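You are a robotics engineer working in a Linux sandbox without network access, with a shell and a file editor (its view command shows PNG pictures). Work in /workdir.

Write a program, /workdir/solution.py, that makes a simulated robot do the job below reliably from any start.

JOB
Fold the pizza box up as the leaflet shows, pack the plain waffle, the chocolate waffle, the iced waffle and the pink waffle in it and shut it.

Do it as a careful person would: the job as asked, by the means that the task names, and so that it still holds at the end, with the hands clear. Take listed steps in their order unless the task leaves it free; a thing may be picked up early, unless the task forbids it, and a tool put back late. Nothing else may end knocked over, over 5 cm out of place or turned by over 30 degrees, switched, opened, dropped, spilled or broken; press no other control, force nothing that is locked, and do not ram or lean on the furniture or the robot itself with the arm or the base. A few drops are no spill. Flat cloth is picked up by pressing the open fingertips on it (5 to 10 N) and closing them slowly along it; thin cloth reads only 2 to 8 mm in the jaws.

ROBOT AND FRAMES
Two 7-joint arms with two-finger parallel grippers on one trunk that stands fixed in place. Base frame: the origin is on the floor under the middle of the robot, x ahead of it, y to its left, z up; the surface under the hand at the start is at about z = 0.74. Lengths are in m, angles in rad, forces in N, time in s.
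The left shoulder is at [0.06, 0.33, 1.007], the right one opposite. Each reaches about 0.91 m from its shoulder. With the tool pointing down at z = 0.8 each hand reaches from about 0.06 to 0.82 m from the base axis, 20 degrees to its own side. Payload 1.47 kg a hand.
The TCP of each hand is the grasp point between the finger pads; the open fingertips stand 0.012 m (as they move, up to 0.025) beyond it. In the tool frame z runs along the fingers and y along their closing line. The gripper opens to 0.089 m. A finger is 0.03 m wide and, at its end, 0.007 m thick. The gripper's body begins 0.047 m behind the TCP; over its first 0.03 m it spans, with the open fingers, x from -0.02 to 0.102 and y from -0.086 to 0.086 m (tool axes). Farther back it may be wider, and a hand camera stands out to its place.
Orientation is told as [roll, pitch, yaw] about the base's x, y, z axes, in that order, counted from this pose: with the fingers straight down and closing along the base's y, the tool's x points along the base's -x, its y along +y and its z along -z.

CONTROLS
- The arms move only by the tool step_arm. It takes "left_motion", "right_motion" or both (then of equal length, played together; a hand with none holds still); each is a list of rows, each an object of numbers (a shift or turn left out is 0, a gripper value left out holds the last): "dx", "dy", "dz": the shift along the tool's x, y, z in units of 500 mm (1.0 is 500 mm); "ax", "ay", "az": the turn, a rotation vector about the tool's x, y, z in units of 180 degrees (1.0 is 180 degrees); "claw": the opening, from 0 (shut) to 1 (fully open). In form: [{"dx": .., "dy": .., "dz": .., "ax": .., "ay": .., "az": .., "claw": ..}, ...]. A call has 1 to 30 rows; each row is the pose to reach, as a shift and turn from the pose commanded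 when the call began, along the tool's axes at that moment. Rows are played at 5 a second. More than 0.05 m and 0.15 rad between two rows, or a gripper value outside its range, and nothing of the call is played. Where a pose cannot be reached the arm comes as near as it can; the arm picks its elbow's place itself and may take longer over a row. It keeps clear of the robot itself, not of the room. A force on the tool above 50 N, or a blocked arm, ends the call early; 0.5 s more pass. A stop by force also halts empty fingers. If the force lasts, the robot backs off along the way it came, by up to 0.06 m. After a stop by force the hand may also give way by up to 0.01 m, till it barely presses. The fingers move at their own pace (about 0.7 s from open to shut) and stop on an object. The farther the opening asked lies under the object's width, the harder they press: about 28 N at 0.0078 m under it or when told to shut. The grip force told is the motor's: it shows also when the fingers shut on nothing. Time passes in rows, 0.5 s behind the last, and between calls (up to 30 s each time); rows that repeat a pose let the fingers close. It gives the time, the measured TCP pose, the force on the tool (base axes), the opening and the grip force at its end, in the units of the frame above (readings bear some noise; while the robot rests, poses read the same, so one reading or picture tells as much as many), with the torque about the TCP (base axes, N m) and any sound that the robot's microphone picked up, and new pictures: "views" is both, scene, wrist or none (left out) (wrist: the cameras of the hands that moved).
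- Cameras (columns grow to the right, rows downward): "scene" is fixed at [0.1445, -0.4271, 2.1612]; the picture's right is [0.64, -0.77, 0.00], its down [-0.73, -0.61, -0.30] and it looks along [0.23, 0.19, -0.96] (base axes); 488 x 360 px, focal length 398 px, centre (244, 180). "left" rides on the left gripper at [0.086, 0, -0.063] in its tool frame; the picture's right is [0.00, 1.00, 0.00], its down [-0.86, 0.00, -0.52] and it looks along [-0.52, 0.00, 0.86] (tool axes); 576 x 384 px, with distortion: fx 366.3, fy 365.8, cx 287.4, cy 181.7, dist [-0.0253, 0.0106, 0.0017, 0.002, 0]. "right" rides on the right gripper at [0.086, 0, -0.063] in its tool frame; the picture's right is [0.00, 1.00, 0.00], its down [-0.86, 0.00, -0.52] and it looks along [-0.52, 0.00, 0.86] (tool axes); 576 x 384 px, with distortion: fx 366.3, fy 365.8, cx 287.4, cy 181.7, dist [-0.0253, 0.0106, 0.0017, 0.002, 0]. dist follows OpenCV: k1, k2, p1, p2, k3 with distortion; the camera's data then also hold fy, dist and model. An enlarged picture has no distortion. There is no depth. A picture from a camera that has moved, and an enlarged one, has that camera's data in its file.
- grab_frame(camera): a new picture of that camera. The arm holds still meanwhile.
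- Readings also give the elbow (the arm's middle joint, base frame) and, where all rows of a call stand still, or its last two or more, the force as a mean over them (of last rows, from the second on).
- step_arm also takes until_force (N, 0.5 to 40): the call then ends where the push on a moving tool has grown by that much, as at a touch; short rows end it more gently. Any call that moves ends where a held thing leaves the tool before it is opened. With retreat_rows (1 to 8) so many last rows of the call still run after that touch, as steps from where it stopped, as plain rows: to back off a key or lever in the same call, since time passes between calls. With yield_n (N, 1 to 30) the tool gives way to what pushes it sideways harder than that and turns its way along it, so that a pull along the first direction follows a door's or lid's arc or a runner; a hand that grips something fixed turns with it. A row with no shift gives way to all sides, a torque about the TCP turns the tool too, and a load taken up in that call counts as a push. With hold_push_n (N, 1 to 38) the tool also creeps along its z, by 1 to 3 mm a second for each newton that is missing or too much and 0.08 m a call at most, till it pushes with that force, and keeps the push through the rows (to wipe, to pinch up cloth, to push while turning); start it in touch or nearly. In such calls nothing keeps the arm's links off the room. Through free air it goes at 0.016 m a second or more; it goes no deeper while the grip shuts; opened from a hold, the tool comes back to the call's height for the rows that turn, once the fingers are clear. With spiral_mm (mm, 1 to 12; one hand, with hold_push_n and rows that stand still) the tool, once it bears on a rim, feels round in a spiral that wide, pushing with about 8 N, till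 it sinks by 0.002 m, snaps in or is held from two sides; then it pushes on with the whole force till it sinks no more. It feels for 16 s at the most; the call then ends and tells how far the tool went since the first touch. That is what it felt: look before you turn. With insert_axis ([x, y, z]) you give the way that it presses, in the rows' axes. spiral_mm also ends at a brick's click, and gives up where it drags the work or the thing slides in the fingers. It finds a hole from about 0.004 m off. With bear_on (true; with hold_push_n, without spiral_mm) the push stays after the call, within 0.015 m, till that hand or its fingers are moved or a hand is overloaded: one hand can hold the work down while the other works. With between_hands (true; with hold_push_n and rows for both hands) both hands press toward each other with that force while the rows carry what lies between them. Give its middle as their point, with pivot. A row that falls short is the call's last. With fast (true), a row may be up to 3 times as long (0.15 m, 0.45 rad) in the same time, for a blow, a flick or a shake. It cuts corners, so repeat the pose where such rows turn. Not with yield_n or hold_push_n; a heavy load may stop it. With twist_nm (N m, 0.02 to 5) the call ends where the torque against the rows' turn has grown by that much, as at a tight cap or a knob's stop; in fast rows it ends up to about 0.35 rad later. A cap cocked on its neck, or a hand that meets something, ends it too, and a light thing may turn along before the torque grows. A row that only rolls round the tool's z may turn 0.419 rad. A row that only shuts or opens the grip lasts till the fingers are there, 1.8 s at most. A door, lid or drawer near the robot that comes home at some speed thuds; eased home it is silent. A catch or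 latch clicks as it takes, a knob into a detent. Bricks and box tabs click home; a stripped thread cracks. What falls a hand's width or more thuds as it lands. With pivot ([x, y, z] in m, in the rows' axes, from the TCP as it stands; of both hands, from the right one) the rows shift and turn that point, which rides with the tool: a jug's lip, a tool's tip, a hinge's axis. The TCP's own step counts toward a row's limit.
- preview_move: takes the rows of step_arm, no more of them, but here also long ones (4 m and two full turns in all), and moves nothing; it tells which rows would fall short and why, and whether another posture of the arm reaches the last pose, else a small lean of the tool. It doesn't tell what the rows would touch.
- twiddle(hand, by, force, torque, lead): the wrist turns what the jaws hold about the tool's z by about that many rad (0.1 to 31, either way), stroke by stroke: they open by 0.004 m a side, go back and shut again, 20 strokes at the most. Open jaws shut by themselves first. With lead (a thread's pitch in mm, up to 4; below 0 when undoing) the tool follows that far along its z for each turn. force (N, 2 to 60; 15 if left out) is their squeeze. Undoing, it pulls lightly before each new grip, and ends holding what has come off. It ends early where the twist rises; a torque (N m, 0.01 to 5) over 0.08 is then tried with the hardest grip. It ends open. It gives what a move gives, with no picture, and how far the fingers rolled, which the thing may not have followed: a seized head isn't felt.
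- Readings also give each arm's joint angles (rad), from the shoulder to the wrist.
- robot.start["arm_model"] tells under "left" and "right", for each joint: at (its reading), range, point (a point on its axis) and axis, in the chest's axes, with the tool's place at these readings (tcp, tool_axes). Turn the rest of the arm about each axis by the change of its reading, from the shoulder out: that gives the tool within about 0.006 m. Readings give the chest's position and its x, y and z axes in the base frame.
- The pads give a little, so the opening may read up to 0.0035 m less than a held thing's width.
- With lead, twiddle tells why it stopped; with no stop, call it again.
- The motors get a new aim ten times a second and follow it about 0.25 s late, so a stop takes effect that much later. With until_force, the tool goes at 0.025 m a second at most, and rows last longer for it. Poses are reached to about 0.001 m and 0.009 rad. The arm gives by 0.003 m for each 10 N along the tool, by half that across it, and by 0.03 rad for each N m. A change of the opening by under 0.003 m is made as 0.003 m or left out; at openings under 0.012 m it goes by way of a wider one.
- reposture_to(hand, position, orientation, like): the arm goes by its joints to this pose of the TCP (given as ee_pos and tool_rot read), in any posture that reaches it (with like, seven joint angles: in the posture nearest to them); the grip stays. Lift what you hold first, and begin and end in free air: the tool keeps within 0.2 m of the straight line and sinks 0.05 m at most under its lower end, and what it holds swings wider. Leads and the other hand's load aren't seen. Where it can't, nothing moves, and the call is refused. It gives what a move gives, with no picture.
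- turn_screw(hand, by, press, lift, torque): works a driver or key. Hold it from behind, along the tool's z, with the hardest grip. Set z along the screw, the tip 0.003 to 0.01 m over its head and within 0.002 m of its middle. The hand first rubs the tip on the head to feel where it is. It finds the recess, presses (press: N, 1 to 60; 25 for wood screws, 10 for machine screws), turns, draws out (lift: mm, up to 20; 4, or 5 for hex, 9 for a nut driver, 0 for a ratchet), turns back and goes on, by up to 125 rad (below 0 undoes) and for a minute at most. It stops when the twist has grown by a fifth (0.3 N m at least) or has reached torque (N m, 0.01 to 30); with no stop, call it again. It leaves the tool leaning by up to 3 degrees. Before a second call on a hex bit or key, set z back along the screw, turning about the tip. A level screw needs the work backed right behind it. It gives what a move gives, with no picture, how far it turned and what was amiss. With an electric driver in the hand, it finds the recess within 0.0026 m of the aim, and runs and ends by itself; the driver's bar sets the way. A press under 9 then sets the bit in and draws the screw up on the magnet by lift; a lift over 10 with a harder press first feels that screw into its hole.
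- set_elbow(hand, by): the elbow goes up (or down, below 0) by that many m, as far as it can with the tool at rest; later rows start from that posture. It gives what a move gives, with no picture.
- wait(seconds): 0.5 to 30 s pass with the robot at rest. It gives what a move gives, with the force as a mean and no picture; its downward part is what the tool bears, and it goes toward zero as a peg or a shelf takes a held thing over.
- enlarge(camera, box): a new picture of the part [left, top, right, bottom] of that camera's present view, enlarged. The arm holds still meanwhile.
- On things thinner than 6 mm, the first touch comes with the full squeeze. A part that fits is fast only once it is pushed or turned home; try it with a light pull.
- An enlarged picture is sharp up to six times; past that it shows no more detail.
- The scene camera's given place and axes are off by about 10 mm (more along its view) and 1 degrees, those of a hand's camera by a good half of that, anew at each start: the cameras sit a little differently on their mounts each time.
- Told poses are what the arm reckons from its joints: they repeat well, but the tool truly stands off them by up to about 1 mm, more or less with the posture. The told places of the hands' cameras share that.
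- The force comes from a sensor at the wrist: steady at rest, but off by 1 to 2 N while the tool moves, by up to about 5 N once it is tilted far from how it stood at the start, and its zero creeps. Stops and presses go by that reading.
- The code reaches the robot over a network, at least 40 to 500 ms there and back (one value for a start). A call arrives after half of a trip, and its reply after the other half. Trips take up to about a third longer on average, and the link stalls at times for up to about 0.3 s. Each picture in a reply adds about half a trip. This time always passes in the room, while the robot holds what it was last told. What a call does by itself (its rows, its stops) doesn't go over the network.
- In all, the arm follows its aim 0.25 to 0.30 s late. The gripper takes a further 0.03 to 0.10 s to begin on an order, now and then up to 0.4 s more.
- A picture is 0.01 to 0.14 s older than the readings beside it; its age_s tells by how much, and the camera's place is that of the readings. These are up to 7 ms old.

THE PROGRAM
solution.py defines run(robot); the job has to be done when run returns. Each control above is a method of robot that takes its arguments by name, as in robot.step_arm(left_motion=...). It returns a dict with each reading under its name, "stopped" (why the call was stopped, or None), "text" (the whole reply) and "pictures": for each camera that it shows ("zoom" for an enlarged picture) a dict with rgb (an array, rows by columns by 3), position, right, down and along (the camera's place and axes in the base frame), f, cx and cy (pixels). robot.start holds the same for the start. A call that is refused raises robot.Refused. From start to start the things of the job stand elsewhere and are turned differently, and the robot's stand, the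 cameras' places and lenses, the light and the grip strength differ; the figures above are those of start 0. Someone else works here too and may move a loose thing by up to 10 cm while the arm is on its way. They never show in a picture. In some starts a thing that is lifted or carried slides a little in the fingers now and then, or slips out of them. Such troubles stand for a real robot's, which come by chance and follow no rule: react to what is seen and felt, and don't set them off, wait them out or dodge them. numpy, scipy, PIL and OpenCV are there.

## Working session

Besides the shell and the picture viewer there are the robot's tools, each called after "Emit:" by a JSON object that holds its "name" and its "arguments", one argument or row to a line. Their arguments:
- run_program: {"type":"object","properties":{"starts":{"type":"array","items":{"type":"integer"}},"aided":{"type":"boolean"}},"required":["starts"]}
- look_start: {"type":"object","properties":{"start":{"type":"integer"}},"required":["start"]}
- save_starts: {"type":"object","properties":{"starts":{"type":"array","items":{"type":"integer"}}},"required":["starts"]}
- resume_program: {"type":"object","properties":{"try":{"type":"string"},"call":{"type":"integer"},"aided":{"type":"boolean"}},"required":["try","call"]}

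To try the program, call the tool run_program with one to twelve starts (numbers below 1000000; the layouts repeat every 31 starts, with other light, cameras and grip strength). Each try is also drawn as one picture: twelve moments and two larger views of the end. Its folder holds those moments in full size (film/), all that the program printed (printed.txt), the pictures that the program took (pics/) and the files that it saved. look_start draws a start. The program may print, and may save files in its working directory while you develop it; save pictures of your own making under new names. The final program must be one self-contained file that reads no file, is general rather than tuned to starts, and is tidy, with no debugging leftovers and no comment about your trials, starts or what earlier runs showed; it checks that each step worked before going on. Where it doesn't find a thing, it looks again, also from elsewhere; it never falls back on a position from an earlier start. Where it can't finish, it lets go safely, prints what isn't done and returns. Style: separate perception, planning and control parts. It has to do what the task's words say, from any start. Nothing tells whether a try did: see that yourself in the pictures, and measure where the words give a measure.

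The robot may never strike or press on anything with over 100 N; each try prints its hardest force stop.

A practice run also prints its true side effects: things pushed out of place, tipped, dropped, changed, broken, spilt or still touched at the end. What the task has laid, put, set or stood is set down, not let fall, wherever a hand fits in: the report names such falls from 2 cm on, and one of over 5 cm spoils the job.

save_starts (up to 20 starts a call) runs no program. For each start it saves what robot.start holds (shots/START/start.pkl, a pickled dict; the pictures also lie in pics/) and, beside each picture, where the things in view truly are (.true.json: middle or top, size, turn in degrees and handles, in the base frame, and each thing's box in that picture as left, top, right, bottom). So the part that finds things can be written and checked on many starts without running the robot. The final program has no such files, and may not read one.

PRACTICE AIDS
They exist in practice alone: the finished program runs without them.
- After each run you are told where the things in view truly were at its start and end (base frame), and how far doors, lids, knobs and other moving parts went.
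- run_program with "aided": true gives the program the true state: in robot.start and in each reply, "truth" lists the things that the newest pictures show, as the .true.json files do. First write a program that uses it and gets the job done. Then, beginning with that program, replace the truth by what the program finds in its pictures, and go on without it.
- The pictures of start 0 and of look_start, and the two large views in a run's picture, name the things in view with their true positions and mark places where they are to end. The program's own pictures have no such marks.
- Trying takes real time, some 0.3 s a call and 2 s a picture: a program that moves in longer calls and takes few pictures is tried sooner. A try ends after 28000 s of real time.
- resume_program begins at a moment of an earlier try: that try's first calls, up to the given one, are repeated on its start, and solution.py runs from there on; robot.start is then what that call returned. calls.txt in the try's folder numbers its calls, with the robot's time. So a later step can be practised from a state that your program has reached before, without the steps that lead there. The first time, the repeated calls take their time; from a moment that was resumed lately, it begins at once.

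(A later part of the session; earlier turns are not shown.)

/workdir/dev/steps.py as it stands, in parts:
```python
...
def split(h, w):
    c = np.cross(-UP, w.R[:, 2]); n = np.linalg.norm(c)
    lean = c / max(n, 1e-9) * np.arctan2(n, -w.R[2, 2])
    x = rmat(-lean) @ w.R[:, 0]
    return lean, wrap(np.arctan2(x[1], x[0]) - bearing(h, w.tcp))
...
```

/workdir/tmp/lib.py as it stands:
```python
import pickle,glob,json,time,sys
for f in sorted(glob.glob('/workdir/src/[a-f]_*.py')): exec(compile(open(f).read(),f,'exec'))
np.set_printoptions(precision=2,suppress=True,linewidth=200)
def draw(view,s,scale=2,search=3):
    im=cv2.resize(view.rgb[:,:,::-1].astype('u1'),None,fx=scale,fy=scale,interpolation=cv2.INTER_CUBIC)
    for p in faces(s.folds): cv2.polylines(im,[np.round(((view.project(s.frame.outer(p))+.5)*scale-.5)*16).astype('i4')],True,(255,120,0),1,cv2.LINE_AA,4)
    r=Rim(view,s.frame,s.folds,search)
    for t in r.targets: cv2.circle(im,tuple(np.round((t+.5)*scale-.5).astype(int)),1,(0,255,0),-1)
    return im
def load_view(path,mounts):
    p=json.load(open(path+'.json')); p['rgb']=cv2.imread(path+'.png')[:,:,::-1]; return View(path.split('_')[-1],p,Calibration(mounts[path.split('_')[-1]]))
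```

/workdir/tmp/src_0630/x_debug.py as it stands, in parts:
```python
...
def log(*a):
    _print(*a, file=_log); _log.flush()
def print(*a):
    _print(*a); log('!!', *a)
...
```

```bash
cd /workdir; echo 1057; sed -n '/== 10/,$p' runs/078_start1057/log.txt | cut -c1-170 | head -40; echo 1059; sed -n '/== 10/,$p' runs/078_start1059/log.txt | cut -c1-260 | tail -22; tail -12 runs/078_start1059/joints.txt | sed 's/^\([0-9]* [a-z_]* [0-9]*\) |[^|]*|/\1 /'
```

```text
1057
== 10 call 257 t=570 BW=3 nW=96 FL=47
  #259 fit right [ 500.2 -139.4    7.4] agr 0.47 err [ 0.1 -0.5  0.4]
  #263 press left 27 -> 26.7 dz 1.6 [-1.4  3.3 28.4]
  #264 fit right [ 500.2 -139.6    7.3] agr 0.50 err [ 0.1 -0.6  0.3]
  play far wing form 1 margin [6.4]
    #267 [21.  0.  2.] [21.  0.  2.] [-13.   1.  28.] [-0.1  0.6 -0.3] BW=3 nW=96 FL=47
    #268 [21. -0.  9.] [18. -0. 10.] [-10.  -2.  26.] [-0.1  0.6 -0.3] BW=3 fW=46 nW=96 FL=47
    #272 [ 4.  0. 31.] [-5.  0. 31.] [ 1. -2. 25.] [-0.1  0.6 -0.3] BW=3 fW=172 nW=96 FL=47
   #277 jump
  #278 fit right [ 499.7 -137.6    7.4] agr 0.37 err [-0.1  1.4  0.4]
  took far wing True | BW=3 fW=98 nW=96 FL=47
== 11 call 278 t=621 BW=3 fW=98 nW=96 FL=47
  slide [ 499.7 -137.6    7.4] [ 517. -160.  -21.] pinch
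  #288 fit right [ 515.6 -161.1  -21.1] agr 0.50 err [ 0.6  0.1 -0.1]
  #290 fit right [ 515.8 -161.1  -21.1] agr 0.33 err [ 0.8  0.2 -0.1]
  #291 fit right [ 515.7 -161.2  -21.1] agr 0.32 err [ 0.8  0.1 -0.1]
  #295 press left 18 -> 17.7 dz 0.1 [ 0.2  0.8 17.4]
  #296 fit right [ 515.6 -161.9  -21.1] agr 0.20 err [ 0.8 -0.6 -0.1]
  #297 fit right [ 515.4 -161.8  -21.1] agr 0.19 err [ 0.7 -0.6 -0.1]
!! trying again: the box isn't to be seen
  #302 fit right [ 516.1 -160.2  -21.1] agr 0.52 err [ 0.2 -0.2 -0.1]
  #304 fit right [ 515.7 -161.5  -21.1] agr 0.33 err [ 0.2 -1.5 -0.1]
  #305 fit right [ 515.6 -161.4  -21. ] agr 0.34 err [ 0.2 -1.5 -0. ]
  #309 press left 18 -> 18.2 dz 0.3 [ 0.2  1.1 17.2]
  #310 fit right [ 516.3 -160.8  -21.1] agr 0.16 err [ 0.5 -0.6 -0.1]
  #311 fit right [ 516.5 -160.7  -21.2] agr 0.15 err [ 0.7 -0.5 -0.2]
!! trying again: the box isn't to be seen
  #316 fit right [ 515.9 -160.1  -21.1] agr 0.52 err [-0.  -0.1 -0.1]
  slide [ 515.9 -160.1  -21.1] [ 549. -200.  -21.] pinch
  #326 fit right [ 548.6 -200.7  -21.3] agr 0.51 err [ 0.5  0.5 -0.3]
  #328 fit right [ 548.3 -201.   -21.2] agr 0.32 err [ 0.3  0.1 -0.2]
  #329 fit right [ 548.1 -201.   -21.2] agr 0.32 err [ 0.1  0.  -0.2]
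  #333 press left 18 -> 17.5 dz 0.1 [-0.1  1.4 17.7]
  #334 fit right [ 548.5 -201.2  -21.2] agr 0.14 err [ 0.5 -0.  -0.2]
  #335 fit right [ 548.5 -200.4  -21.1] agr 0.14 err [ 0.3  0.8 -0.1]
!! trying again: the box isn't to be seen
  #340 fit right [ 548.8 -200.2  -21.2] agr 0.52 err [ 0.8  0.1 -0.2]
  #342 fit right [ 548.7 -200.4  -21.2] agr 0.30 err [ 0.8 -0.1 -0.2]
  #343 fit right [ 548.6 -200.4  -21.2] agr 0.30 err [ 0.7 -0.1 -0.2]
  #347 press left 18 -> 19.4 dz 0.3 [ 0.8  0.2 18.2]
1059
  #278 press left 27 -> 24.6 dz -0.3 [-0.2  0.8 28.2]
  #279 fit right [567.8  20.6   0.2] agr 0.62 err [-0.2 -0.4  0.2]
  play far wing form 0 margin [21.8]
    #282 [21. -0.  2.] [21.  1.  0.] [-14.   0.  28.] [ 0.2  0.4 -0.2] BW=4 nW=95 FL=47
    #283 [21. -0.  9.] [18.  1. 10.] [-13.   1.  28.] [ 0.2  0.4 -0.2] BW=4 fW=48 nW=95 FL=47
    #287 [ 4.  0. 31.] [-4.  1. 31.] [-1. -2. 26.] [ 0.2  0.4 -0.2] BW=4 fW=172 nW=95 FL=47
  #292 fit right [568.   22.3   0.1] agr 0.64 err [-0.   1.3  0.1]
  took far wing True | BW=4 LID=-2 fW=98 nW=95 FL=47
== 11 call 292 t=632 BW=4 LID=-2 fW=98 nW=95 FL=47
  slide [568.   22.3   0.1] [569. -40.   7.] pinch
  #302 fit right [568.5 -42.7   6.9] agr 0.79 err [-0.6 -0.6 -0.1]
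  #304 fit right [568.4 -42.6   7. ] agr 0.69 err [-0.7 -0.6 -0. ]
  #308 press left 18 -> 17.1 dz 0.1 [ 0.6 -0.1 17.3]
  #309 fit right [568.4 -42.6   7. ] agr 0.56 err [-0.7 -0.5  0. ]
  play lid form 0 margin [25.]
   #314 note: right hand out of reach, approached as far as the arm can: row 1 (row 1: joint 1 at its end (1 is at the shoulder); short by 0.009 m and 0.017 rad)
!! trying again: a pose is out of reach
   #319 jump
  #320 fit right [567.7 -37.5   7. ] agr 0.00 err [-92.3 -92.5   7. ]
  #321 fit right [764.3 349.3 -23.2] agr 0.20 err [104.3 294.3 -23.2]
!! not done: the box isn't to be seen
end 702.8 BW=44 LID=2 fW=98 nW=95 FL=20
310 step_arm 671  [617, -436, 848] [2.2, -0.8, -2.3, 1.6, -0.3, 1.1, -0.2] gap 48.8 sq 0.0 F [0, 1, 1]
311 step_arm 672  [615, -422, 811] [2.2, -0.8, -2.3, 1.7, -0.3, 1.0, -0.2] gap 48.8 sq 0.0 F [0, 1, 0]
312 step_arm 675  [614, -406, 774] [2.2, -0.9, -2.3, 1.7, -0.3, 0.9, -0.2] gap 3.2 sq 24.7 F [0, 4, 0]
313 step_arm 681  [580, -137, 1016] [3.1, -0.9, -1.8, 1.2, -1.3, 2.1, 0.8] gap 2.7 sq 24.6 F [-2, 0, -10]
314 step_arm 682  [579, -132, 1015] [3.1, -1.1, -1.6, 1.2, -1.6, 2.3, 0.8] gap 2.7 sq 25.4 F [1, 1, -10]
315 step_arm 685  [579, -131, 1017] [3.1, -1.1, -1.6, 1.2, -1.6, 2.3, 0.8] gap 2.7 sq 25.9 F [-1, 1, -2]
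316 step_arm 690  [579, -131, 1017] [3.1, -1.1, -1.6, 1.2, -1.6, 2.3, 0.8] gap 2.7 sq 25.2 F [-1, 0, -2]
317 step_arm 692  [458, -440, 1093] [1.6, -1.7, -0.6, 2.3, -1.4, 2.0, 0.7] gap 2.7 sq 25.2 F [0, 1, 0]
318 step_arm 695  [536, -199, 1024] [2.1, -1.7, -1.0, 2.3, -1.6, 1.7, 1.1] gap 2.7 sq 24.7 F [0, 1, 0]
319 reposture_to 699  [536, -198, 1024] [0.3, -0.3, -0.0, 2.4, 0.2, 0.5, 0.0] gap 2.7 sq 25.0 F [0, 1, 0]
322 step_arm 700  [536, -198, 1024] [0.3, -0.3, -0.0, 2.4, 0.2, 0.5, 0.0] gap 2.7 sq 24.4 F [0, 1, 0]
323 step_arm 703  [459, -441, 1092] [-0.0, -0.6, -0.3, 2.4, -0.0, 0.8, -0.3] gap 2.7 sq 24.8 F [0, 1, 0]
```

```bash
cd /workdir; echo 1062; sed -n '/== 2 /,$p' runs/078_start1062/log.txt | cut -c1-150 | head -62; echo 1071; sed -n '/== 12/,$p' runs/078_start1071/log.txt | cut -c1-170 | head -30
```

```text
1062
== 2 call 94 t=237 fF=-40 nF=-40 fB=-40 nB=-40
  #96 fit left [ 463.8 -202.    -7.2] agr 0.68 err [ 0.2 -3.  -0.2]
  #100 press right 22 -> 20.9 dz -0.7 [-1.8 -0.3 23.4]
  #101 fit left [ 463.9 -201.9   -7.2] agr 0.68 err [ 0.2 -2.9 -0.2]
  play near front ear form 0 margin [26.8]
  #112 fit left [ 462.  -200.6   -6.8] agr 0.12 err [ 1.2 20.4 -4.8]
  #113 fit left [ 461.  -224.3   -1.6] agr 0.67 err [ 1.1 -3.2  0.4]
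  took near front ear True | nS=94 fF=-40 fB=-40 nB=-40
== 3 call 113 t=280 nS=94 fF=-40 fB=-40 nB=-40
  #115 fit left [ 461.1 -224.8   -1.6] agr 0.60 err [ 1.2 -3.8  0.4]
  #119 press right 22 -> 19.4 dz -0.8 [-0.5  0.1 21.2]
  #120 fit left [ 460.4 -224.8   -1.8] agr 0.63 err [ 0.5 -3.8  0.2]
  play far front ear form 1 margin [26.3]
  #131 fit left [ 460.2 -224.8   -1.1] agr 0.60 err [ 0.3 -3.8 -0.1]
  took far front ear True | fB=-40 nB=-40
== 4 call 131 t=322 fB=-40 nB=-40
  #133 fit left [ 460.3 -224.5   -1.1] agr 0.61 err [ 0.3 -3.5 -0.1]
  #137 press right 31 -> 29.3 dz -1.0 [-1.8  0.1 33.1]
  #138 fit left [ 459.4 -224.9   -1.4] agr 0.68 err [-0.6 -3.9 -0.4]
  play front wall form 0 margin [32.6]
    #141 [-0. 18.  2.] [ 0. 20.  3.] [ -2. -10.  32.] [0.6 3.9 0.4] fB=-40 nB=-40
    #142 [-0. 14. 13.] [ 1.  9. 14.] [-0. -9. 31.] [0.6 3.9 0.4] fB=-40 nB=-40 WT=7 IW=65
    #144 [-0.  3. -2.] [-1.  2. -1.] [-2. -0. 33.] [0.6 3.9 0.4] fB=-40 nB=-40 FW=26 WT=8 IW=51
    #145 [0. 3. 2.] [-1.  1.  2.] [-1. -2. 32.] [0.6 3.9 0.4] fB=-40 nB=-40 WT=8 IW=52
    #146 [-0.  9. 20.] [ 4. -1. 11.] [-2. -5. 32.] [0.6 3.9 0.4] fB=-40 nB=-40 WT=14 IW=83
    #147 [-0.  0. 13.] [-0. -1.  6.] [-1. -0. 30.] [0.6 3.9 0.4] fB=-40 nB=-40 FW=84 WT=11 IW=120
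    #148 [-0. -6.  1.] [-1. -2.  3.] [-1.  5. 30.] [0.6 3.9 0.4] fB=-40 nB=-40 WT=8 IW=137
    #149 [  0. -23.  -6.] [ -0. -25.  -5.] [-0. 19. 32.] [-0.7 12.9  0.4] fB=-40 nB=-40 WT=12 IW=140
    #151 [ 0.  0. 20.] [-0. -0.  0.] [ 1.  4. 30.] [-0.7 12.9  0.4] nF=85 fB=-40 nB=-40 FW=50 IW=82
  #156 fit left [ 459.5 -214.1   -0.8] agr 0.38 err [ 0.5 -1.1  0.2]
  took front wall False | nF=85 fB=-40 nB=-40 IW=82
  #158 fit left [ 460.2 -214.8   -0.9] agr 0.40 err [ 1.2 -1.8  0.1]
  #162 press right 31 -> 29.5 dz -0.9 [ 0.1  1.3 32.5]
  #163 fit left [ 458.8 -213.1   -0.7] agr 0.43 err [-0.2 -0.1  0.3]
  play front wall form 0 margin [32.6]
    #166 [ 0. 18.  2.] [-0. -0.  0.] [  0. -10.  31.] [ 1.2  0.1 -0.3] nF=84 fB=-40 nB=-40 FW=50 IW=82
    #167 [ 0. 14. 13.] [-0. -0.  0.] [-1. -6. 32.] [ 1.2  1.1 -0.3] nF=84 fB=-40 nB=-40 FW=50 IW=82
    #169 [ 0.  2. -2.] [-0.  0.  0.] [ 1.  2. 32.] [ 1.2  1.1 -0.3] nF=84 fB=-40 nB=-40 FW=50 IW=82
    #170 [-0.  3.  2.] [-0.  0.  0.] [ 1.  1. 32.] [ 1.2  1.1 -0.3] fB=-40 nB=-40 FW=59 WT=2
    #171 [ 0.  9. 20.] [ 3. -0.  5.] [ 0. -3. 32.] [ 1.2  1.1 -0.3] fB=-40 nB=-40 FW=63 WT=4 IW=115
    #172 [ 0.  0. 13.] [-7.  6. 20.] [ 1.  2. 32.] [ 1.2  1.1 -0.3] fB=-40 nB=-40 FW=64 WT=4 IW=116
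   #173 note: stopped in row 17 (left hand): the force on the tool passed its limit at 52 N (the readings are from after the stop); the commanded pose
!! trying again: a move was stopped in row 17 (left hand): the force on the tool passed its limit at 52 N (the readings are from after the stop); the 
  #179 fit right [ 459.5 -213.5   -0.7] agr 0.60 err [-0.4 -1.5  0.3]
  slide [ 459.5 -213.5   -0.7] [ 545. -200.   -0.] pinch
  #189 fit right [ 545.1 -198.2    0.1] agr 0.60 err [ 0.1 -0.2  0.1]
  #191 fit left [ 545.  -201.4   -0.1] agr 0.45 err [ 0.  -3.4 -0.1]
  #195 press right 31 -> 30.6 dz -1.0 [-1.3 -0.3 31.2]
  #196 fit left [ 545.  -202.7   -0.1] agr 0.48 err [-0.  -4.7 -0.1]
  play front wall form 0 margin [14.9]
    #199 [ 0. 18.  2.] [-0. -0.  0.] [ -1. -11.  32.] [0.  4.7 0.1] nF=85 fB=-40 nB=-40 FW=50 IW=82
    #200 [ 0. 14. 13.] [-0. -0. -0.] [-1. -8. 32.] [0.  5.7 0.1] nF=84 fB=-40 nB=-40 FW=50 IW=82
    #202 [ 0.  2. -2.] [-0. -0. -0.] [ 0.  0. 30.] [0.  5.7 0.1] nF=84 fB=-40 nB=-40 FW=50 IW=82
    #203 [-0.  3.  2.] [-0.  0.  0.] [ 0.  0. 30.] [0.  5.7 0.1] fB=-40 nB=-40 FW=60 WT=2
    #204 [ 0.  9. 20.] [ 3. -0.  5.] [ 0. -4. 30.] [0.  5.7 0.1] fB=-40 nB=-40 FW=65 WT=4 IW=116
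    #205 [ 0.  0. 13.] [-5.  4. 15.] [ 0.  1. 30.] [0.  5.7 0.1] fB=-40 nB=-40 FW=67 WT=4 IW=116
    #206 [-0. -6.  1.] [-1.  1.  4.] [-0.  5. 31.] [0.  5.7 0.1] nF=85 fB=-40 nB=-40 FW=51 IW=83
    #207 [ -0. -23.  -6.] [ 0. -3.  1.] [-0. 10. 31.] [1.  0.7 0.1] nF=82 fB=-40 nB=-40 FW=41 IW=82
    #209 [ 0.  0. 20.] [0. 0. 0.] [ 0. -3. 31.] [1.  0.7 0.1] nF=82 fB=-40 nB=-40 FW=41 IW=82
  #214 fit left [ 546.4 -202.7   -0.3] agr 0.48 err [ 0.4 -3.7 -0.3]
  took front wall False | nF=82 fB=-40 nB=-40 FW=41 IW=82
  #216 fit left [ 546.2 -202.5   -0.3] agr 0.45 err [ 0.2 -3.5 -0.3]
1071
== 12 call 484 t=1020 FL=47
  #486 fit right [ 415.8 -123.1   -6.9] agr 0.74 err [-0.1 -1.1  0.1]
  #488 spot plain [570. 113.  98.] 8.0 in box [124.8 252.9] err [-0.1 -1.   0. ] [0.571, 0.113, 0.757] 0
  #488 spot chocolate [562. 202. 272.] 8.0 in box [106.1 340.3] err [-2.  -0.9 -1. ] [0.563, 0.2, 0.757] 0
  #488 spot iced [695. 125. 271.] 8.0 in box [247.4 279.9] err [-1. -1.  0.] [0.696, 0.124, 0.757] 0
  #488 spot pink [687. 213. 277.] 8.0 in box [228.9 366.3] err [-1.1 -0.9  0. ] [0.688, 0.212, 0.757] 0
  #490 fit right [ 415.9 -123.3   -6.9] agr 0.78 err [ 0.1 -1.3  0.1]
  #492 spot plain [576. 114.  98.] 8.0 in box [130.3 254.9] err [ 2.7 -9.5  0. ] [0.585, 0.118, 0.757] 0
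  take plain 0 -1 False [44.  34.5  0. ]
   gap 47.0 0.0479 2.1
  #498 fit right [ 415.8 -123.3   -6.9] agr 0.63 err [-0.1 -1.3  0.1]
  #504 spot plain [0.483, -0.097, 0.774] 37
!! trying again: the plain waffle isn't where it was
  #509 fit right [ 415.7 -122.1   -6.9] agr 0.79 err [-0.3 -0.1  0.1]
  #511 spot plain [ 483.7 -110.2   84. ] 3.0 in box [66.1 20. ] err [13.   2.3  1. ] [0.483, -0.097, 0.774] 37
  #511 spot chocolate [0.563, 0.2, 0.757] 0
  #511 spot iced [0.696, 0.124, 0.757] 0
  #511 spot pink [0.688, 0.212, 0.757] 0
  #513 spot chocolate [561. 203. 272.] 8.0 in box [105.3 340.2] err [-3.1 -1.8 -1. ] [0.563, 0.2, 0.757] 0
  #513 spot iced [695. 125. 271.] 8.0 in box [247.7 278.8] err [-1. -1.  0.] [0.696, 0.124, 0.757] 0
  #513 spot pink [687. 213. 277.] 8.0 in box [229.2 365.2] err [-1.1 -0.9  0. ] [0.688, 0.212, 0.757] 0
  #515 fit right [ 415.7 -123.2   -6.9] agr 0.74 err [-0.2 -1.2  0.1]
  #517 spot plain [0.483, -0.097, 0.774] 37
!! trying again: the plain waffle isn't where it was
  #522 fit right [ 415.9 -121.8   -6.9] agr 0.78 err [-0.1  0.2  0.1]
  #524 spot plain [ 481.9 -108.8   85. ] 3.0 in box [64.  20.8] err [11.9  0.4  2. ] [0.483, -0.097, 0.774] 37
  #524 spot chocolate [0.563, 0.2, 0.757] 0
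  #524 spot iced [0.696, 0.124, 0.757] 0
  #524 spot pink [0.688, 0.212, 0.757] 0
  #526 spot chocolate [562. 203. 272.] 8.0 in box [106. 340.] err [-3.  -0.8 -1. ] [0.563, 0.2, 0.757] 0
```

```bash
cd /workdir; echo 1062; head -24 runs/078_start1062/log.txt | cut -c1-150; echo 1071;  sed -n '1,/== 5/p' runs/078_start1071/log.txt | grep -v "    #\| fit" | cut -c1-170 | head -48; echo 1081; grep -B3 -A1 "trying again" runs/078_start1081/log.txt | cut -c1-220;  echo 1054; grep -B5 -A6 "trying again" runs/078_start1054/log.txt | cut -c1-220; grep -H "== 4" runs/078_start106[34]/log.txt
```

```text
1062
   #22 jump
   #24 jump
  #31 fit scene+right [ 593.2 -138.1   -7.4] agr 0.86 err [ 0.4 -2.1 -0.4]
== 0 call 31 t=64 
  slide [ 593.2 -138.1   -7.4] [ 561.  -160.    -7.4] press
  #36 press right 20 -> 18.6 dz -2.0 [-1.6 -0.3 18.9]
   #40 note: stopped in row 5 (right hand): the held thing left the tool; the commanded pose is now the measured one
  #44 fit right [ 563.2 -156.2   -6.9] agr 0.91 err [ 0.4 -1.2  0.1]
  #46 fit right [ 563.1 -156.    -6.9] agr 0.83 err [ 0.2 -1.   0.1]
  #50 press left 28 -> 29.5 dz 0.8 [ 0.9 -0.5 27.1]
  #51 fit right [ 563.2 -155.6   -6.9] agr 0.73 err [ 0.2 -0.6  0.1]
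  play near side form 0 margin [16.]
    #54 [-20.  -0.   2.] [-19.  -0.   0.] [13. -0. 26.] [-0.2  0.6 -0.1] 
    #55 [-19.   0.   9.] [-14.  -1.   7.] [13. -0. 26.] [-0.2  0.6 -0.1] nS=48
    #59 [-6. -0. 25.] [-10.  -1.  27.] [ 6.  0. 28.] [-0.2  0.6 -0.1] nS=162 nF=-79 nB=-79
  #64 fit right [ 563.  -155.9   -6.7] agr 0.70 err [ 0.3 -1.8  0.3]
  took near side True | nF=-40 nB=-40
== 1 call 64 t=154 nF=-40 nB=-40
  slide [ 563.  -155.9   -6.7] [ 465. -200.   -7.] pinch
  #74 fit right [ 464.3 -200.3   -6.9] agr 0.81 err [ 0.5 -1.3  0.1]
  #76 fit right [ 464.2 -199.7   -6.9] agr 0.71 err [ 0.3 -0.7  0.1]
  #80 press left 28 -> 26.9 dz 0.5 [-0.2  1.3 27.9]
  #81 fit right [ 464.2 -199.5   -7. ] agr 0.65 err [ 0.3 -0.5  0. ]
  play far side form 0 margin [32.4]
1071
   #22 jump
== 0 call 30 t=49 
  slide [ 419.4 -226.5  -21.3] [ 481.  -160.   -21.3] press
  #35 press right 20 -> 15.7 dz -1.1 [-2.9 -1.2 20.1]
  slide [ 478.1 -164.6  -21.5] [ 481.  -160.   -21.5] press
  #47 press right 20 -> 19.5 dz -0.9 [-0.6 -0.2 20.3]
  slide [ 478.7 -163.7  -21.5] [ 481.  -160.   -21.5] press
  #59 press right 20 -> 20.2 dz -0.9 [-2.  -1.5 21.7]
  slide [ 479.4 -163.2  -21.5] [ 481.  -160.   -21.5] press
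  #71 press right 20 -> 20.2 dz -1.0 [-1.9 -1.7 22. ]
  slide [ 479.1 -162.8  -21.5] [ 481.  -160.   -21.5] press
  #83 press right 20 -> 20.4 dz -0.9 [-1.2 -0.  19.7]
  #96 press left 28 -> 27.0 dz -0.6 [ 1.   1.4 28.4]
  play near side form 0 margin [-17.6]
   #104 note: stopped in row 30 (right hand): the force on the tool passed its limit at 52 N (the readings are from after the stop); the commanded pose is now the measure
!! trying again: a move was stopped in row 30 (right hand): the force on the tool passed its limit at 52 N (the readings are from after the stop); the commanded pose is n
  slide [ 490.1 -176.2  -17.9] [ 481.  -160.   -17.9] press
  #115 press right 20 -> 22.1 dz -0.8 [-1.4  0.4 20.8]
  slide [ 481.7 -162.1  -17.3] [ 497.  -160.   -17.3] press
  #127 press right 20 -> 20.0 dz -0.9 [ 0.4 -0.3 20.5]
  slide [ 493.5 -161.2  -17.5] [ 497.  -160.   -17.5] press
  #139 press right 20 -> 17.9 dz -1.0 [-2.6 -0.4 21.4]
  slide [ 494.1 -161.3  -17.4] [ 497.  -160.   -17.4] press
  #151 press right 20 -> 18.6 dz -0.9 [ 0.1 -0.3 19.9]
  slide [ 494.  -161.2  -17.4] [ 497.  -160.   -17.4] press
  #163 press right 20 -> 19.7 dz -0.9 [ 0.2 -0.3 20.1]
  slide [ 493.9 -161.5  -17.3] [ 497.  -160.   -17.3] press
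  #175 press right 20 -> 19.5 dz -0.9 [ 0.2 -0.  19.9]
  #188 press left 28 -> 28.1 dz -0.4 [-0.1  2.8 29.3]
  play near side form 1 margin [-19.]
  took near side True | nF=-40 nB=-40
== 1 call 202 t=383 nF=-40 nB=-40
  slide [ 494.1 -161.3  -17.3] [ 401. -160.  -35.] pinch
  #218 press left 28 -> 25.8 dz -0.3 [ 0.7  1.7 28.8]
  play far side form 0 margin [4.2]
  took far side True | fF=-39 nF=-40 fB=-40 nB=-40
== 2 call 232 t=452 fF=-39 nF=-40 fB=-40 nB=-40
  slide [ 404.8 -150.8  -30.1] [ 433. -180.   -7.] pinch
  #248 press right 22 -> 22.6 dz -0.2 [ 0.3  0.6 22.8]
  play near front ear form 0 margin [17.5]
  took near front ear True | fB=-40 nB=-40
== 3 call 260 t=512 fB=-40 nB=-40
  #266 press right 22 -> 22.4 dz -0.1 [ 0.1  1.2 22.2]
  play far front ear form 1 margin [8.3]
  took far front ear True | fB=-40 nB=-40
== 4 call 278 t=545 fB=-40 nB=-40
  #284 press right 31 -> 29.6 dz -0.3 [ 0.6  2.5 30. ]
  play front wall form 0 margin [7.8]
1081
  play far front ear form 1 margin [-59.6]
   #152 note: left hand out of reach, approached as far as the arm can: row 8 (row 8: the arm is stretched; short by 0.011 m and 0.017 rad)
   #153 note: left hand out of reach, approached as far as the arm can: row 2 (row 2: the arm is stretched; short by 0.026 m and 0.035 rad)
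!! trying again: a pose is out of reach
   #154 note: left hand out of reach, approached as far as the arm can: row 6 (row 6: the arm is stretched; short by 0.014 m and 0.0 rad)
--
  play far front ear form 1 margin [11.9]
   #177 note: left hand out of reach, approached as far as the arm can: row 3 (row 3: joint 4 at its end (1 is at the shoulder); short by 0.012 m and 0.017 rad)
   #178 note: left hand out of reach, approached as far as the arm can: row 2 (row 2: joint 4 at its end (1 is at the shoulder); short by 0.029 m and 0.035 rad)
!! trying again: a pose is out of reach
   #179 note: left hand out of reach, approached as far as the arm can: row 9 (row 9: the arm is stretched; short by 0.015 m and 0.0 rad)
1054
  #327 fit right [400.5 -80.2   7.2] agr 0.53 err [ 0.5 -0.2  0.2]
  #332 spot plain [437.5 -37.8  98. ] 3.0 in box [42.1 37.4] err [2.5 2.2 1. ] [0.44, -0.04, 0.752] 0
  #334 fit right [400.5 -79.9   7.2] agr 0.54 err [0.5 0.  0.2]
  #336 spot chocolate [707. 201. 155.] 8.0 in box [339.2 240.4] err [3.1 0.4 0. ] [0.71, 0.2, 0.757] 0
  take chocolate 0 -1 False [-44.  -38.5   0. ]
!! trying again: a finger met something beside the chocolate waffle
  #343 fit right [399.7 -79.3   7.1] agr 0.66 err [-0.2  0.7  0.1]
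  #345 spot chocolate [645. 213. 153.] 8.0 in box [279.7 259.6] err [ 3.6 -0.4  1. ] [0.648, 0.211, 0.757] 0
  #345 spot iced [579. 120. 153.] 8.0 in box [202.7 175.5] err [0.9 0.5 0. ] [0.58, 0.12, 0.757] 0
  #345 spot pink [660.  86. 159.] 8.0 in box [278.8 131.7] err [ 1.3 -0.6  0. ] [0.661, 0.085, 0.757] 0
  #347 fit right [400.3 -79.8   7.2] agr 0.66 err [0.4 0.2 0.2]
  #349 spot chocolate [646. 212. 152.] 8.0 in box [280.2 258.8] err [2.2 0.1 0. ] [0.648, 0.211, 0.757] 0
runs/078_start1063/log.txt:== 4 call 130 t=298 nF=84 fB=-40 nB=-40
runs/078_start1064/log.txt:== 4 call 119 t=276 fB=-40 nB=-40
```

```bash
cd /workdir; cat tmp/wdata2.py | head -20; cat tmp/v2.py
```

```text
exec(open('tmp/lib.py').read())
import re,os
def pics_of(run):
    P=sorted(glob.glob(f'{run}/pics/*.png'),key=lambda p:int(os.path.basename(p).split('_')[0])); P=[p[:-4] for p in P if not os.path.basename(p).startswith('000')]
    N=[int(l.split()[0]) for l in open(run+'/calls.txt') if 'grab_frame' in l]
    return dict(zip(N[::-1],P[::-1]))
def cases(run):
    if not os.path.exists(run+'/state_12.pkl'): return []
    st=pickle.load(open(run+'/state_12.pkl','rb')); L=open(run+'/log.txt').read(); L=L[L.index('== 12'):].split('== 13')[0]; pics=pics_of(run); out=[]; box=Frame(*st['box']); prev=''; last={}; calls={int(l.split()[0]):l for l in open(run+'/calls.txt')}
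    for l in L.splitlines():
        m=re.search(r'fit right \[([^\]]*)\]',l)
        if m: box=Frame(*map(float,m[1].split()))
        m=re.match(r'  #(\d+) spot (\w+) (?:\[([^\]]*)\] (\S+) in box .* err \[([^\]]*)\] )?\[(0\.\d+, -?[\d.]+, [\d.]+)\] (\d+)',l)
        if m:
            n=int(m[1]); c=vec(*eval(m[6]))*1000; turn=None
            if m[3]: turn=float(m[3].split()[2])-float(m[5].split()[2])
            z=json.load(open(pics[n]+'.json'))['position'][2]*1000-740
            out.append(dict(run=run[-4:],n=n,name=m[2],pic=pics[n],mount=st['mounts']['left'],wood=st['woods']['left'],box=box,T=Frame(c[0],c[1],turn),z=c[2]-749.5,tilt=int(m[7]),hover=z<230))
    return out
def view_of(c):
exec(open('tmp/wdata2.py').read())
K=[a.split(':') for a in sys.argv[1:]]
cv2.imwrite('tmp/o.png',np.vstack([show([c for c in CASES if c['run']==r and c['n']==int(n)][0]) for r,n in K]))
print(len(CASES))
```

```bash
cd /workdir; grep -n "" runs/078_start1059/joints.txt | awk -F: '{print $2}' | awk '$1>=286 && $1<=311' | sed 's/^\([0-9]* [a-z_]* [0-9]*\) |[^|]*|/\1 /; s/ gap.*//' ; echo; head -22 runs/078_start1062/joints.txt | sed 's/ gap[^|]*//g'; python3 - <<'E'
import pickle
s=pickle.load(open('/workdir/shots/0/start.pkl','rb'))
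for h in('left','right'): print(s['arm_model'][h]['range'])
E
```

```text
286 step_arm 620  [643, -275, 771] [0.6, 0.8, -0.7, 1.7, 0.8, 1.0, -0.4]
287 step_arm 622  [643, -275, 771] [0.6, 0.8, -0.7, 1.7, 0.8, 1.0, -0.4]
288 step_arm 626  [728, -276, 835] [0.4, 1.0, -0.7, 1.1, 0.7, 1.3, -0.3]
289 step_arm 628  [728, -275, 835] [0.4, 1.0, -0.7, 1.1, 0.7, 1.3, -0.3]
290 step_arm 630  [728, -275, 835] [0.4, 1.0, -0.7, 1.1, 0.7, 1.3, -0.3]
291 step_arm 632  [518, -318, 1024] [0.7, -0.6, -0.7, 2.5, -0.3, 0.5, 0.3]
293 step_arm 638  [466, -2, 863] [1.5, 0.5, -0.9, 2.0, 0.5, 0.9, -1.2]
294 step_arm 642  [466, -2, 800] [1.4, 0.6, -0.8, 2.0, 0.6, 0.8, -1.3]
295 step_arm 643  [466, -3, 793] [1.5, 0.6, -0.8, 2.0, 0.6, 0.8, -1.3]
296 step_arm 645  [466, -2, 793] [1.5, 0.6, -0.8, 2.0, 0.6, 0.8, -1.3]
297 step_arm 647  [471, -76, 793] [1.4, 0.5, -0.9, 2.2, 0.6, 0.7, -1.5]
298 step_arm 648  [471, -76, 793] [1.4, 0.5, -0.9, 2.2, 0.6, 0.7, -1.5]
299 step_arm 650  [471, -77, 800] [1.4, 0.5, -0.9, 2.2, 0.6, 0.7, -1.5]
300 step_arm 651  [470, -76, 870] [1.5, 0.3, -1.0, 2.1, 0.3, 0.9, -1.4]
301 step_arm 655  [533, -164, 1024] [1.0, -0.3, -0.7, 2.4, -0.3, 0.5, 0.5]
303 step_arm 660  [531, -152, 1024] [1.0, -0.3, -0.6, 2.4, -0.3, 0.5, 0.5]
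305 step_arm 663  [531, -152, 1024] [1.0, -0.3, -0.6, 2.4, -0.3, 0.5, 0.5]
306 step_arm 665  [531, -152, 1024] [1.0, -0.3, -0.6, 2.4, -0.3, 0.5, 0.5]
307 step_arm 667  [531, -152, 1024] [1.0, -0.3, -0.6, 2.4, -0.3, 0.5, 0.5]
308 step_arm 668  [531, -152, 1024] [1.0, -0.3, -0.6, 2.4, -0.3, 0.5, 0.5]
310 step_arm 671  [617, -436, 848] [2.2, -0.8, -2.3, 1.6, -0.3, 1.1, -0.2]
311 step_arm 672  [615, -422, 811] [2.2, -0.8, -2.3, 1.7, -0.3, 1.0, -0.2]

1 reposture_to 3 | [406, 223, 1054] [0.6, -0.4, -0.3, 2.2, -0.1, 1.4, -2.7]| [459, -440, 1092] [-0.2, -0.6, -0.2, 2.4, 0.1, 0.8, -0.4]
2 reposture_to 7 | [552, 464, 1106] [-0.4, -0.1, 0.1, 1.8, 0.2, 1.1, -0.4]| [459, -440, 1092] [-0.2, -0.6, -0.1, 2.4, 0.1, 0.8, -0.3]
4 step_arm 11 | [428, 190, 1168] [-0.2, -0.7, 0.4, 2.1, 0.3, 1.2, 0.1]| [428, -387, 1167] [-0.2, -0.7, 0.0, 2.2, 0.0, 1.2, -0.2]
7 step_arm 14 | [484, 190, 1154] [-0.3, -0.8, 0.6, 2.6, 0.4, 0.4, 0.1]| [484, -370, 1154] [-0.0, -0.8, -0.1, 2.6, 0.3, 0.3, -0.3]
10 step_arm 18 | [461, 225, 1158] [-0.4, -0.9, 0.6, 2.4, 0.2, 0.7, 0.0]| [452, -432, 1171] [-0.4, -0.8, 0.2, 2.5, -0.2, 0.7, -0.3]
14 step_arm 23 | [552, 464, 1105] [-0.5, -0.1, 0.2, 1.8, 0.2, 1.2, -0.4]| [459, -439, 1092] [-0.2, -0.6, -0.1, 2.4, 0.1, 0.8, -0.4]
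15 step_arm 28 | [580, -115, 1041] [0.2, 0.7, 0.6, 1.1, 0.2, 1.3, -1.4]| [459, -439, 1092] [-0.2, -0.6, -0.1, 2.4, 0.1, 0.8, -0.4]
17 step_arm 32 | [550, -139, 922] [0.7, 0.4, 0.1, 1.8, -0.1, 0.3, 0.0]| [459, -440, 1092] [-0.2, -0.6, -0.1, 2.4, 0.1, 0.8, -0.4]
19 step_arm 37 | [526, -170, 1041] [1.2, 0.7, -0.4, 1.1, -0.3, 1.3, 1.5]| [459, -439, 1092] [-0.2, -0.6, -0.1, 2.4, 0.1, 0.8, -0.4]
21 step_arm 42 | [552, 465, 1105] [1.1, -0.4, -1.2, 1.8, -0.3, 1.2, -0.0]| [459, -440, 1092] [-0.2, -0.6, -0.1, 2.4, 0.1, 0.8, -0.4]
22 reposture_to 45 | [552, 464, 1105] [-0.4, -0.1, 0.1, 1.8, 0.2, 1.1, -0.4]| [459, -440, 1092] [-0.2, -0.6, -0.1, 2.4, 0.1, 0.8, -0.4]
23 step_arm 48 | [552, 464, 1105] [-0.4, -0.1, 0.1, 1.8, 0.2, 1.1, -0.4]| [555, -135, 1042] [-1.4, -0.3, 1.8, 1.8, -0.2, 1.2, 1.5]
24 reposture_to 52 | [552, 464, 1106] [-0.4, -0.1, 0.1, 1.8, 0.2, 1.1, -0.4]| [555, -135, 1042] [0.6, 0.1, 0.0, 1.8, -0.6, 1.3, 1.7]
26 step_arm 56 | [552, 464, 1106] [-0.4, -0.1, 0.1, 1.8, 0.2, 1.1, -0.4]| [540, -180, 921] [0.6, -0.1, -0.3, 2.5, -0.1, 0.2, 0.1]
28 step_arm 60 | [552, 464, 1106] [-0.4, -0.1, 0.1, 1.8, 0.2, 1.1, -0.4]| [577, -208, 1041] [0.7, 0.2, -0.7, 1.8, 0.7, 1.3, -1.8]
30 step_arm 64 | [552, 464, 1105] [-0.4, -0.1, 0.1, 1.8, 0.2, 1.1, -0.4]| [458, -440, 1091] [0.0, -0.6, -0.3, 2.4, -0.1, 0.8, -0.2]
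32 step_arm 78 | [552, 464, 1105] [-0.4, -0.1, 0.1, 1.8, 0.2, 1.1, -0.4]| [591, -148, 825] [0.3, 0.5, 0.1, 1.8, -0.0, 0.8, 0.5]
33 step_arm 82 | [552, 464, 1105] [-0.4, -0.1, 0.1, 1.8, 0.2, 1.1, -0.4]| [592, -148, 763] [0.3, 0.6, 0.1, 1.9, -0.1, 0.7, 0.5]
34 step_arm 84 | [552, 464, 1105] [-0.4, -0.1, 0.1, 1.8, 0.2, 1.1, -0.4]| [591, -148, 754] [0.3, 0.6, 0.1, 1.9, -0.1, 0.7, 0.5]
35 step_arm 86 | [551, 464, 1105] [-0.4, -0.1, 0.1, 1.8, 0.2, 1.1, -0.4]| [591, -148, 753] [0.3, 0.6, 0.1, 1.9, -0.1, 0.7, 0.5]
36 step_arm 87 | [551, 464, 1105] [-0.4, -0.1, 0.1, 1.8, 0.2, 1.1, -0.4]| [591, -148, 754] [0.3, 0.6, 0.1, 1.9, -0.1, 0.7, 0.5]
37 step_arm 89 | [552, 464, 1105] [-0.4, -0.1, 0.1, 1.8, 0.2, 1.1, -0.4]| [591, -148, 754] [0.3, 0.6, 0.1, 1.9, -0.1, 0.7, 0.5]
[[-3.05433, 3.05433], [-2.02458, 2.05949], [-3.05433, 3.05433], [-0.05236, 3.15905], [-3.05433, 3.05433], [-1.65806, 3.10669], [-3.05433, 3.05433]]
[[-3.05433, 3.05433], [-2.02458, 2.05949], [-3.05433, 3.05433], [-0.05236, 3.15905], [-3.05433, 3.05433], [-1.65806, 3.10669], [-3.05433, 3.05433]]
```

```bash
cd /workdir; sed -n '/== 2 /,/== 4 /p' runs/078_start1081/log.txt | grep -v "    #" | cut -c1-130; awk '$1>=172 && $1<=179' runs/078_start1081/joints.txt | sed 's/ gap[^|]*//g'
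```

```text
== 2 call 126 t=264 fF=-39 nF=-39 fB=-39 nB=-39
  #128 fit left [ 445.8 -259.9  -28.3] agr 0.75 err [-1.1 -0.5 -0.3]
  #132 press right 22 -> 21.8 dz 0.4 [ 0.3 -2.9 21.6]
  #133 fit left [ 445.8 -259.9  -28.2] agr 0.75 err [-1.1 -0.4 -0.2]
  play near front ear form 0 margin [12.3]
  #144 fit left [ 445.7 -259.6  -28.2] agr 0.72 err [-1.3 -0.3 -0.2]
  took near front ear True | fB=-39 nB=-39
== 3 call 144 t=299 fB=-39 nB=-39
  #146 fit left [ 445.8 -259.7  -28.2] agr 0.73 err [-1.2 -0.3 -0.2]
  #150 press right 22 -> 20.5 dz 0.2 [ 0.9 -2.7 21.7]
  #151 fit left [ 445.9 -259.6  -28.2] agr 0.76 err [-1.2 -0.2 -0.2]
  play far front ear form 1 margin [-59.6]
   #152 note: left hand out of reach, approached as far as the arm can: row 8 (row 8: the arm is stretched; short by 0.011 m and 0
   #153 note: left hand out of reach, approached as far as the arm can: row 2 (row 2: the arm is stretched; short by 0.026 m and 0
!! trying again: a pose is out of reach
   #154 note: left hand out of reach, approached as far as the arm can: row 6 (row 6: the arm is stretched; short by 0.014 m and 0
  #159 fit right [ 447.1 -259.3  -28.3] agr 0.73 err [-0.2  0.7 -0.3]
  slide [ 447.1 -259.3  -28.3] [ 481. -260.    7.] pinch
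  #169 fit right [ 479.5 -260.     7. ] agr 0.85 err [-0.5  0.  -0. ]
  #171 fit left [ 478.3 -261.1    7.1] agr 0.65 err [-1.8 -0.8  0.1]
  #175 press right 22 -> 21.6 dz 0.4 [ 0.1 -2.8 21.1]
  #176 fit left [ 478.2 -261.1    7.1] agr 0.61 err [-1.9 -0.9  0.1]
  play far front ear form 1 margin [11.9]
   #177 note: left hand out of reach, approached as far as the arm can: row 3 (row 3: joint 4 at its end (1 is at the shoulder); s
   #178 note: left hand out of reach, approached as far as the arm can: row 2 (row 2: joint 4 at its end (1 is at the shoulder); s
!! trying again: a pose is out of reach
   #179 note: left hand out of reach, approached as far as the arm can: row 9 (row 9: the arm is stretched; short by 0.015 m and 0
  #184 fit right [ 479.5 -260.2    7. ] agr 0.87 err [-0.5 -0.2 -0. ]
  slide [ 479.5 -260.2    7. ] [ 433. -260.   21.] pinch
  #194 fit right [ 432.6 -261.3   20.5] agr 0.84 err [-0.5 -0.1 -0.5]
   #196 jump
  #197 fit left [ 430.7 -261.    20.9] agr 0.77 err [-2.1  0.8 -0.1]
  #201 press right 22 -> 21.5 dz 0.2 [-0.8 -2.4 23.2]
  #202 fit left [ 430.8 -261.    20.9] agr 0.78 err [-2.1  0.8 -0.1]
  play far front ear form 0 margin [24.]
  #213 fit left [ 431.1 -260.7   21. ] agr 0.78 err [-1.6  0.9  0. ]
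  took far front ear True | fF=83 fB=-39 nB=-39
== 4 call 213 t=437 fF=83 fB=-39 nB=-39
172 step_arm 357 | [460, -272, 1027] [1.1, 1.1, 0.4, 0.4, -0.7, 1.6, 1.3]| [488, -337, 772] [-1.0, 0.5, 0.8, 2.3, 0.2, 0.7, -0.5]
173 step_arm 359 | [460, -272, 1027] [1.1, 1.1, 0.4, 0.4, -0.7, 1.6, 1.3]| [488, -337, 766] [-1.0, 0.5, 0.8, 2.3, 0.2, 0.7, -0.5]
174 step_arm 361 | [459, -272, 1027] [1.1, 1.1, 0.4, 0.4, -0.7, 1.6, 1.3]| [488, -337, 766] [-1.0, 0.5, 0.8, 2.3, 0.2, 0.7, -0.5]
175 step_arm 362 | [459, -272, 1027] [1.1, 1.1, 0.4, 0.4, -0.7, 1.6, 1.3]| [488, -337, 766] [-1.0, 0.5, 0.8, 2.3, 0.2, 0.7, -0.5]
177 step_arm 363 | [495, -245, 990] [1.1, 1.3, 0.5, -0.1, -0.8, 1.7, 1.1]| [488, -337, 766] [-1.0, 0.5, 0.8, 2.3, 0.2, 0.7, -0.5]
178 step_arm 364 | [501, -241, 984] [1.1, 1.3, 0.5, -0.1, -0.8, 1.7, 1.1]| [488, -337, 766] [-1.0, 0.5, 0.8, 2.3, 0.2, 0.7, -0.5]
179 step_arm 367 | [500, -240, 1037] [0.9, 1.0, 0.5, 0.4, -0.8, 1.6, 1.2]| [488, -337, 766] [-1.0, 0.5, 0.8, 2.3, 0.2, 0.7, -0.5]
```

```bash
cd /workdir; cat > tmp/g3.py <<'E'
import re,glob,numpy as np
for run in sorted(glob.glob('runs/07[68]_*')):
    L=open(run+'/log.txt').read().split('== 12')[0]; out=run[-4:]
    for cam in ('left','right'):
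        E=np.array([list(map(float,m[2].split())) for m in re.finditer(r'fit '+cam+r' \[[^\]]*\] agr (\S+) err \[([^\]]*)\]',L) if float(m[1])>.4])
        E=E[np.abs(E).max(1)<8]
        out+=f'  {cam} {np.median(E,0).round(1)} sd {E.std(0).round(1)}'
    m=re.search(r'fit scene\+right .* agr (\S+) err (.*)',L); print(out,m and (m[1],m[2]))
E
python3 tmp/g3.py; cat tmp/bias.py | head -30; ls runs/078_start1062/pics | head -50 | grep png | tr '\n' ' '
```

```text
1024  left [ 0.1 -0.8 -0.2] sd [0.5 0.3 0. ]  right [ 0.2 -1.  -0.1] sd [0.4 0.6 0.2] ('0.86', '[ 0.2 -0.8 -0.4]')
1026  left [ 0.2 -1.1 -0.3] sd [0.1 0.  0. ]  right [ 0.4 -0.5 -0.1] sd [0.3 0.3 0.2] ('0.87', '[ 0.8 -1.1 -0.1]')
1029  left [ 0.9  0.5 -0.1] sd [0.3 0.2 0.2]  right [ 1.  -0.1  0.1] sd [0.4 0.6 0.3] ('0.92', '[ 0.4 -0.2 -0.3]')
1030  left [ 0.5 -1.2 -0.2] sd [0.4 0.5 0.1]  right [ 0.2 -0.8 -0.1] sd [0.3 0.7 0.1] ('0.91', '[ 0.1 -1.5 -0.4]')
1036  left [-1.6 -1.5 -0.2] sd [0.2 0.2 0.2]  right [-0.6  0.1  0.1] sd [0.4 0.5 0.2] ('0.90', '[ 0.1 -0.2 -0.4]')
1038  left [-0.4  0.4  0. ] sd [0.1 0.3 0.2]  right [-0.3  0.3 -0.1] sd [0.5 0.7 0.3] ('0.93', '[-0.2  0.7  0.4]')
1040  left [-0.9 -1.7 -0.2] sd [0.4 0.4 0.2]  right [-0.8 -0.8  0.1] sd [0.4 0.7 0.2] ('0.80', '[-0.8 -1.8 -0.2]')
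1044  left [-0.6  0.6  0. ] sd [0.3 0.3 0.3]  right [0.  0.8 0. ] sd [0.5 0.6 0.2] ('0.91', '[0.4 0.5 0. ]')
1045  left [ 1.1 -0.8 -0.4] sd [0.3 1.3 0.1]  right [ 0.9 -0.4 -0. ] sd [0.6 0.6 0.2] ('0.92', '[0.7 0.1 0.3]')
1049  left [-0.6  0.3  0.1] sd [0.2 0.3 0.2]  right [ 1.  -1.2  0.1] sd [0.6 0.7 0.1] ('0.88', '[ 0.2 -0.5 -0.6]')
1050  left [-0.1 -0.5 -0.1] sd [0.3 0.2 0.1]  right [ 0.2 -0.8  0. ] sd [0.4 0.7 0.2] ('0.89', '[-0.4 -1.3 -0.5]')
1053  left [ 0.5  1.1 -0.1] sd [0.3 0.1 0. ]  right [-0.2 -0.4  0.2] sd [0.4 0.6 0.1] ('0.86', '[-0.2 -0.4  0.2]')
1054  left [-0.2  1.   0. ] sd [0.3 0.4 0.3]  right [0.2 0.3 0. ] sd [0.4 0.7 0.1] ('0.91', '[0.5 0.8 0.1]')
1056  left [ 0.2  0.6 -0.1] sd [0.3 0.1 0.1]  right [-0.4 -1.2 -0.2] sd [0.4 0.7 0.2] ('0.90', '[ 0.3 -1.   0.3]')
1057  left [-0.1  0.2  0.1] sd [0.2 0.1 0.4]  right [ 0.2 -0.2  0. ] sd [0.3 0.7 0.3] ('0.91', '[ 0.5 -0.5 -0.1]')
1058  left [ 0.9 -1.1  0.3] sd [0.5 0.3 0.3]  right [ 0.3 -1.2 -0.1] sd [0.4 0.6 0.1] ('0.88', '[ 1.2 -1.4  0.3]')
1059  left [-0.6 -0.2  0. ] sd [0.2 0.2 0.2]  right [-0.6  0.   0.2] sd [0.3 0.6 0.2] ('0.90', '[-1.2 -0.4 -0.1]')
1062  left [ 0.2 -3.4 -0.1] sd [0.5 1.5 0.3]  right [ 0.2 -1.   0.1] sd [0.3 0.6 0.1] ('0.86', '[ 0.4 -2.1 -0.4]')
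1063  left [ 1.4  0.3 -0.3] sd [0.5 0.5 0.2]  right [1.2 0.8 0.1] sd [0.3 0.6 0.2] ('0.93', '[ 0.6 -0.5 -0.1]')
1064  left [ 0.8  0.3 -0.1] sd [0.3 0.3 0.3]  right [-0.7  1.   0. ] sd [0.3 0.5 0.3] ('0.84', '[ 0.5 -0.2 -0.5]')
1065  left [-0.4  0.2 -0.1] sd [0.4 0.3 0. ]  right [-0.1  0.2 -0.1] sd [0.5 0.5 0.2] ('0.93', '[-0.6 -0.3  0.3]')
1066  left [1.8 0.3 0.3] sd [0.3 0.5 0. ]  right [ 1.5 -0.3  0.2] sd [0.4 0.7 0.1] ('0.84', '[ 1.3  0.5 -0.2]')
1071  left [-0.1  0.2  0. ] sd [0.4 0.5 0.2]  right [ 0.  -0.5 -0.2] sd [0.3 0.5 0.2] ('0.86', '[-0.4 -0.7 -0.3]')
1081  left [-1.6 -0.2 -0.1] sd [0.4 0.8 0.1]  right [-0.4 -0.2  0. ] sd [0.4 0.7 0.2] ('0.79', '[-0.5 -0.  -0.5]')
import re,glob,sys,numpy as np,collections
np.set_printoptions(precision=1,suppress=True)
D=collections.defaultdict(list)
for f in sum((glob.glob(f'runs/{p}*/log.txt') for p in sys.argv[1:]),[]):
    st=-1; pin=False
    for l in open(f):
        m=re.match(r'== (\d+)',l)
        if m: st=int(m[1])
        m=re.search(r'fit (\S+) .*agr ([\d.]+) err \[([^\]]*)\]',l)
        if m and (pin or st<0 or st>11): D[st,m[1]].append([*map(float,m[3].split()),float(m[2])])
        pin=' press ' in l and ' 0 [' not in l
for k in sorted(D): a=np.array(D[k]); print(k,len(a),a.mean(0),a[:,:3].std(0),np.abs(a[:,:3]).max(0))
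000_left.png 000_right.png 000_scene.png 004_scene.png 006_left.png 007_right.png 010_left.png 011_right.png 013_left.png 014_right.png 015_scene.png 019_left.png 021_left.png 024_left.png 031_right.png 034_right.png 036_right.png 039_scene.png 056_right.png 059_right.png 065_right.png 082_right.png 095_right.png 097_right.png 103_right.png 
```

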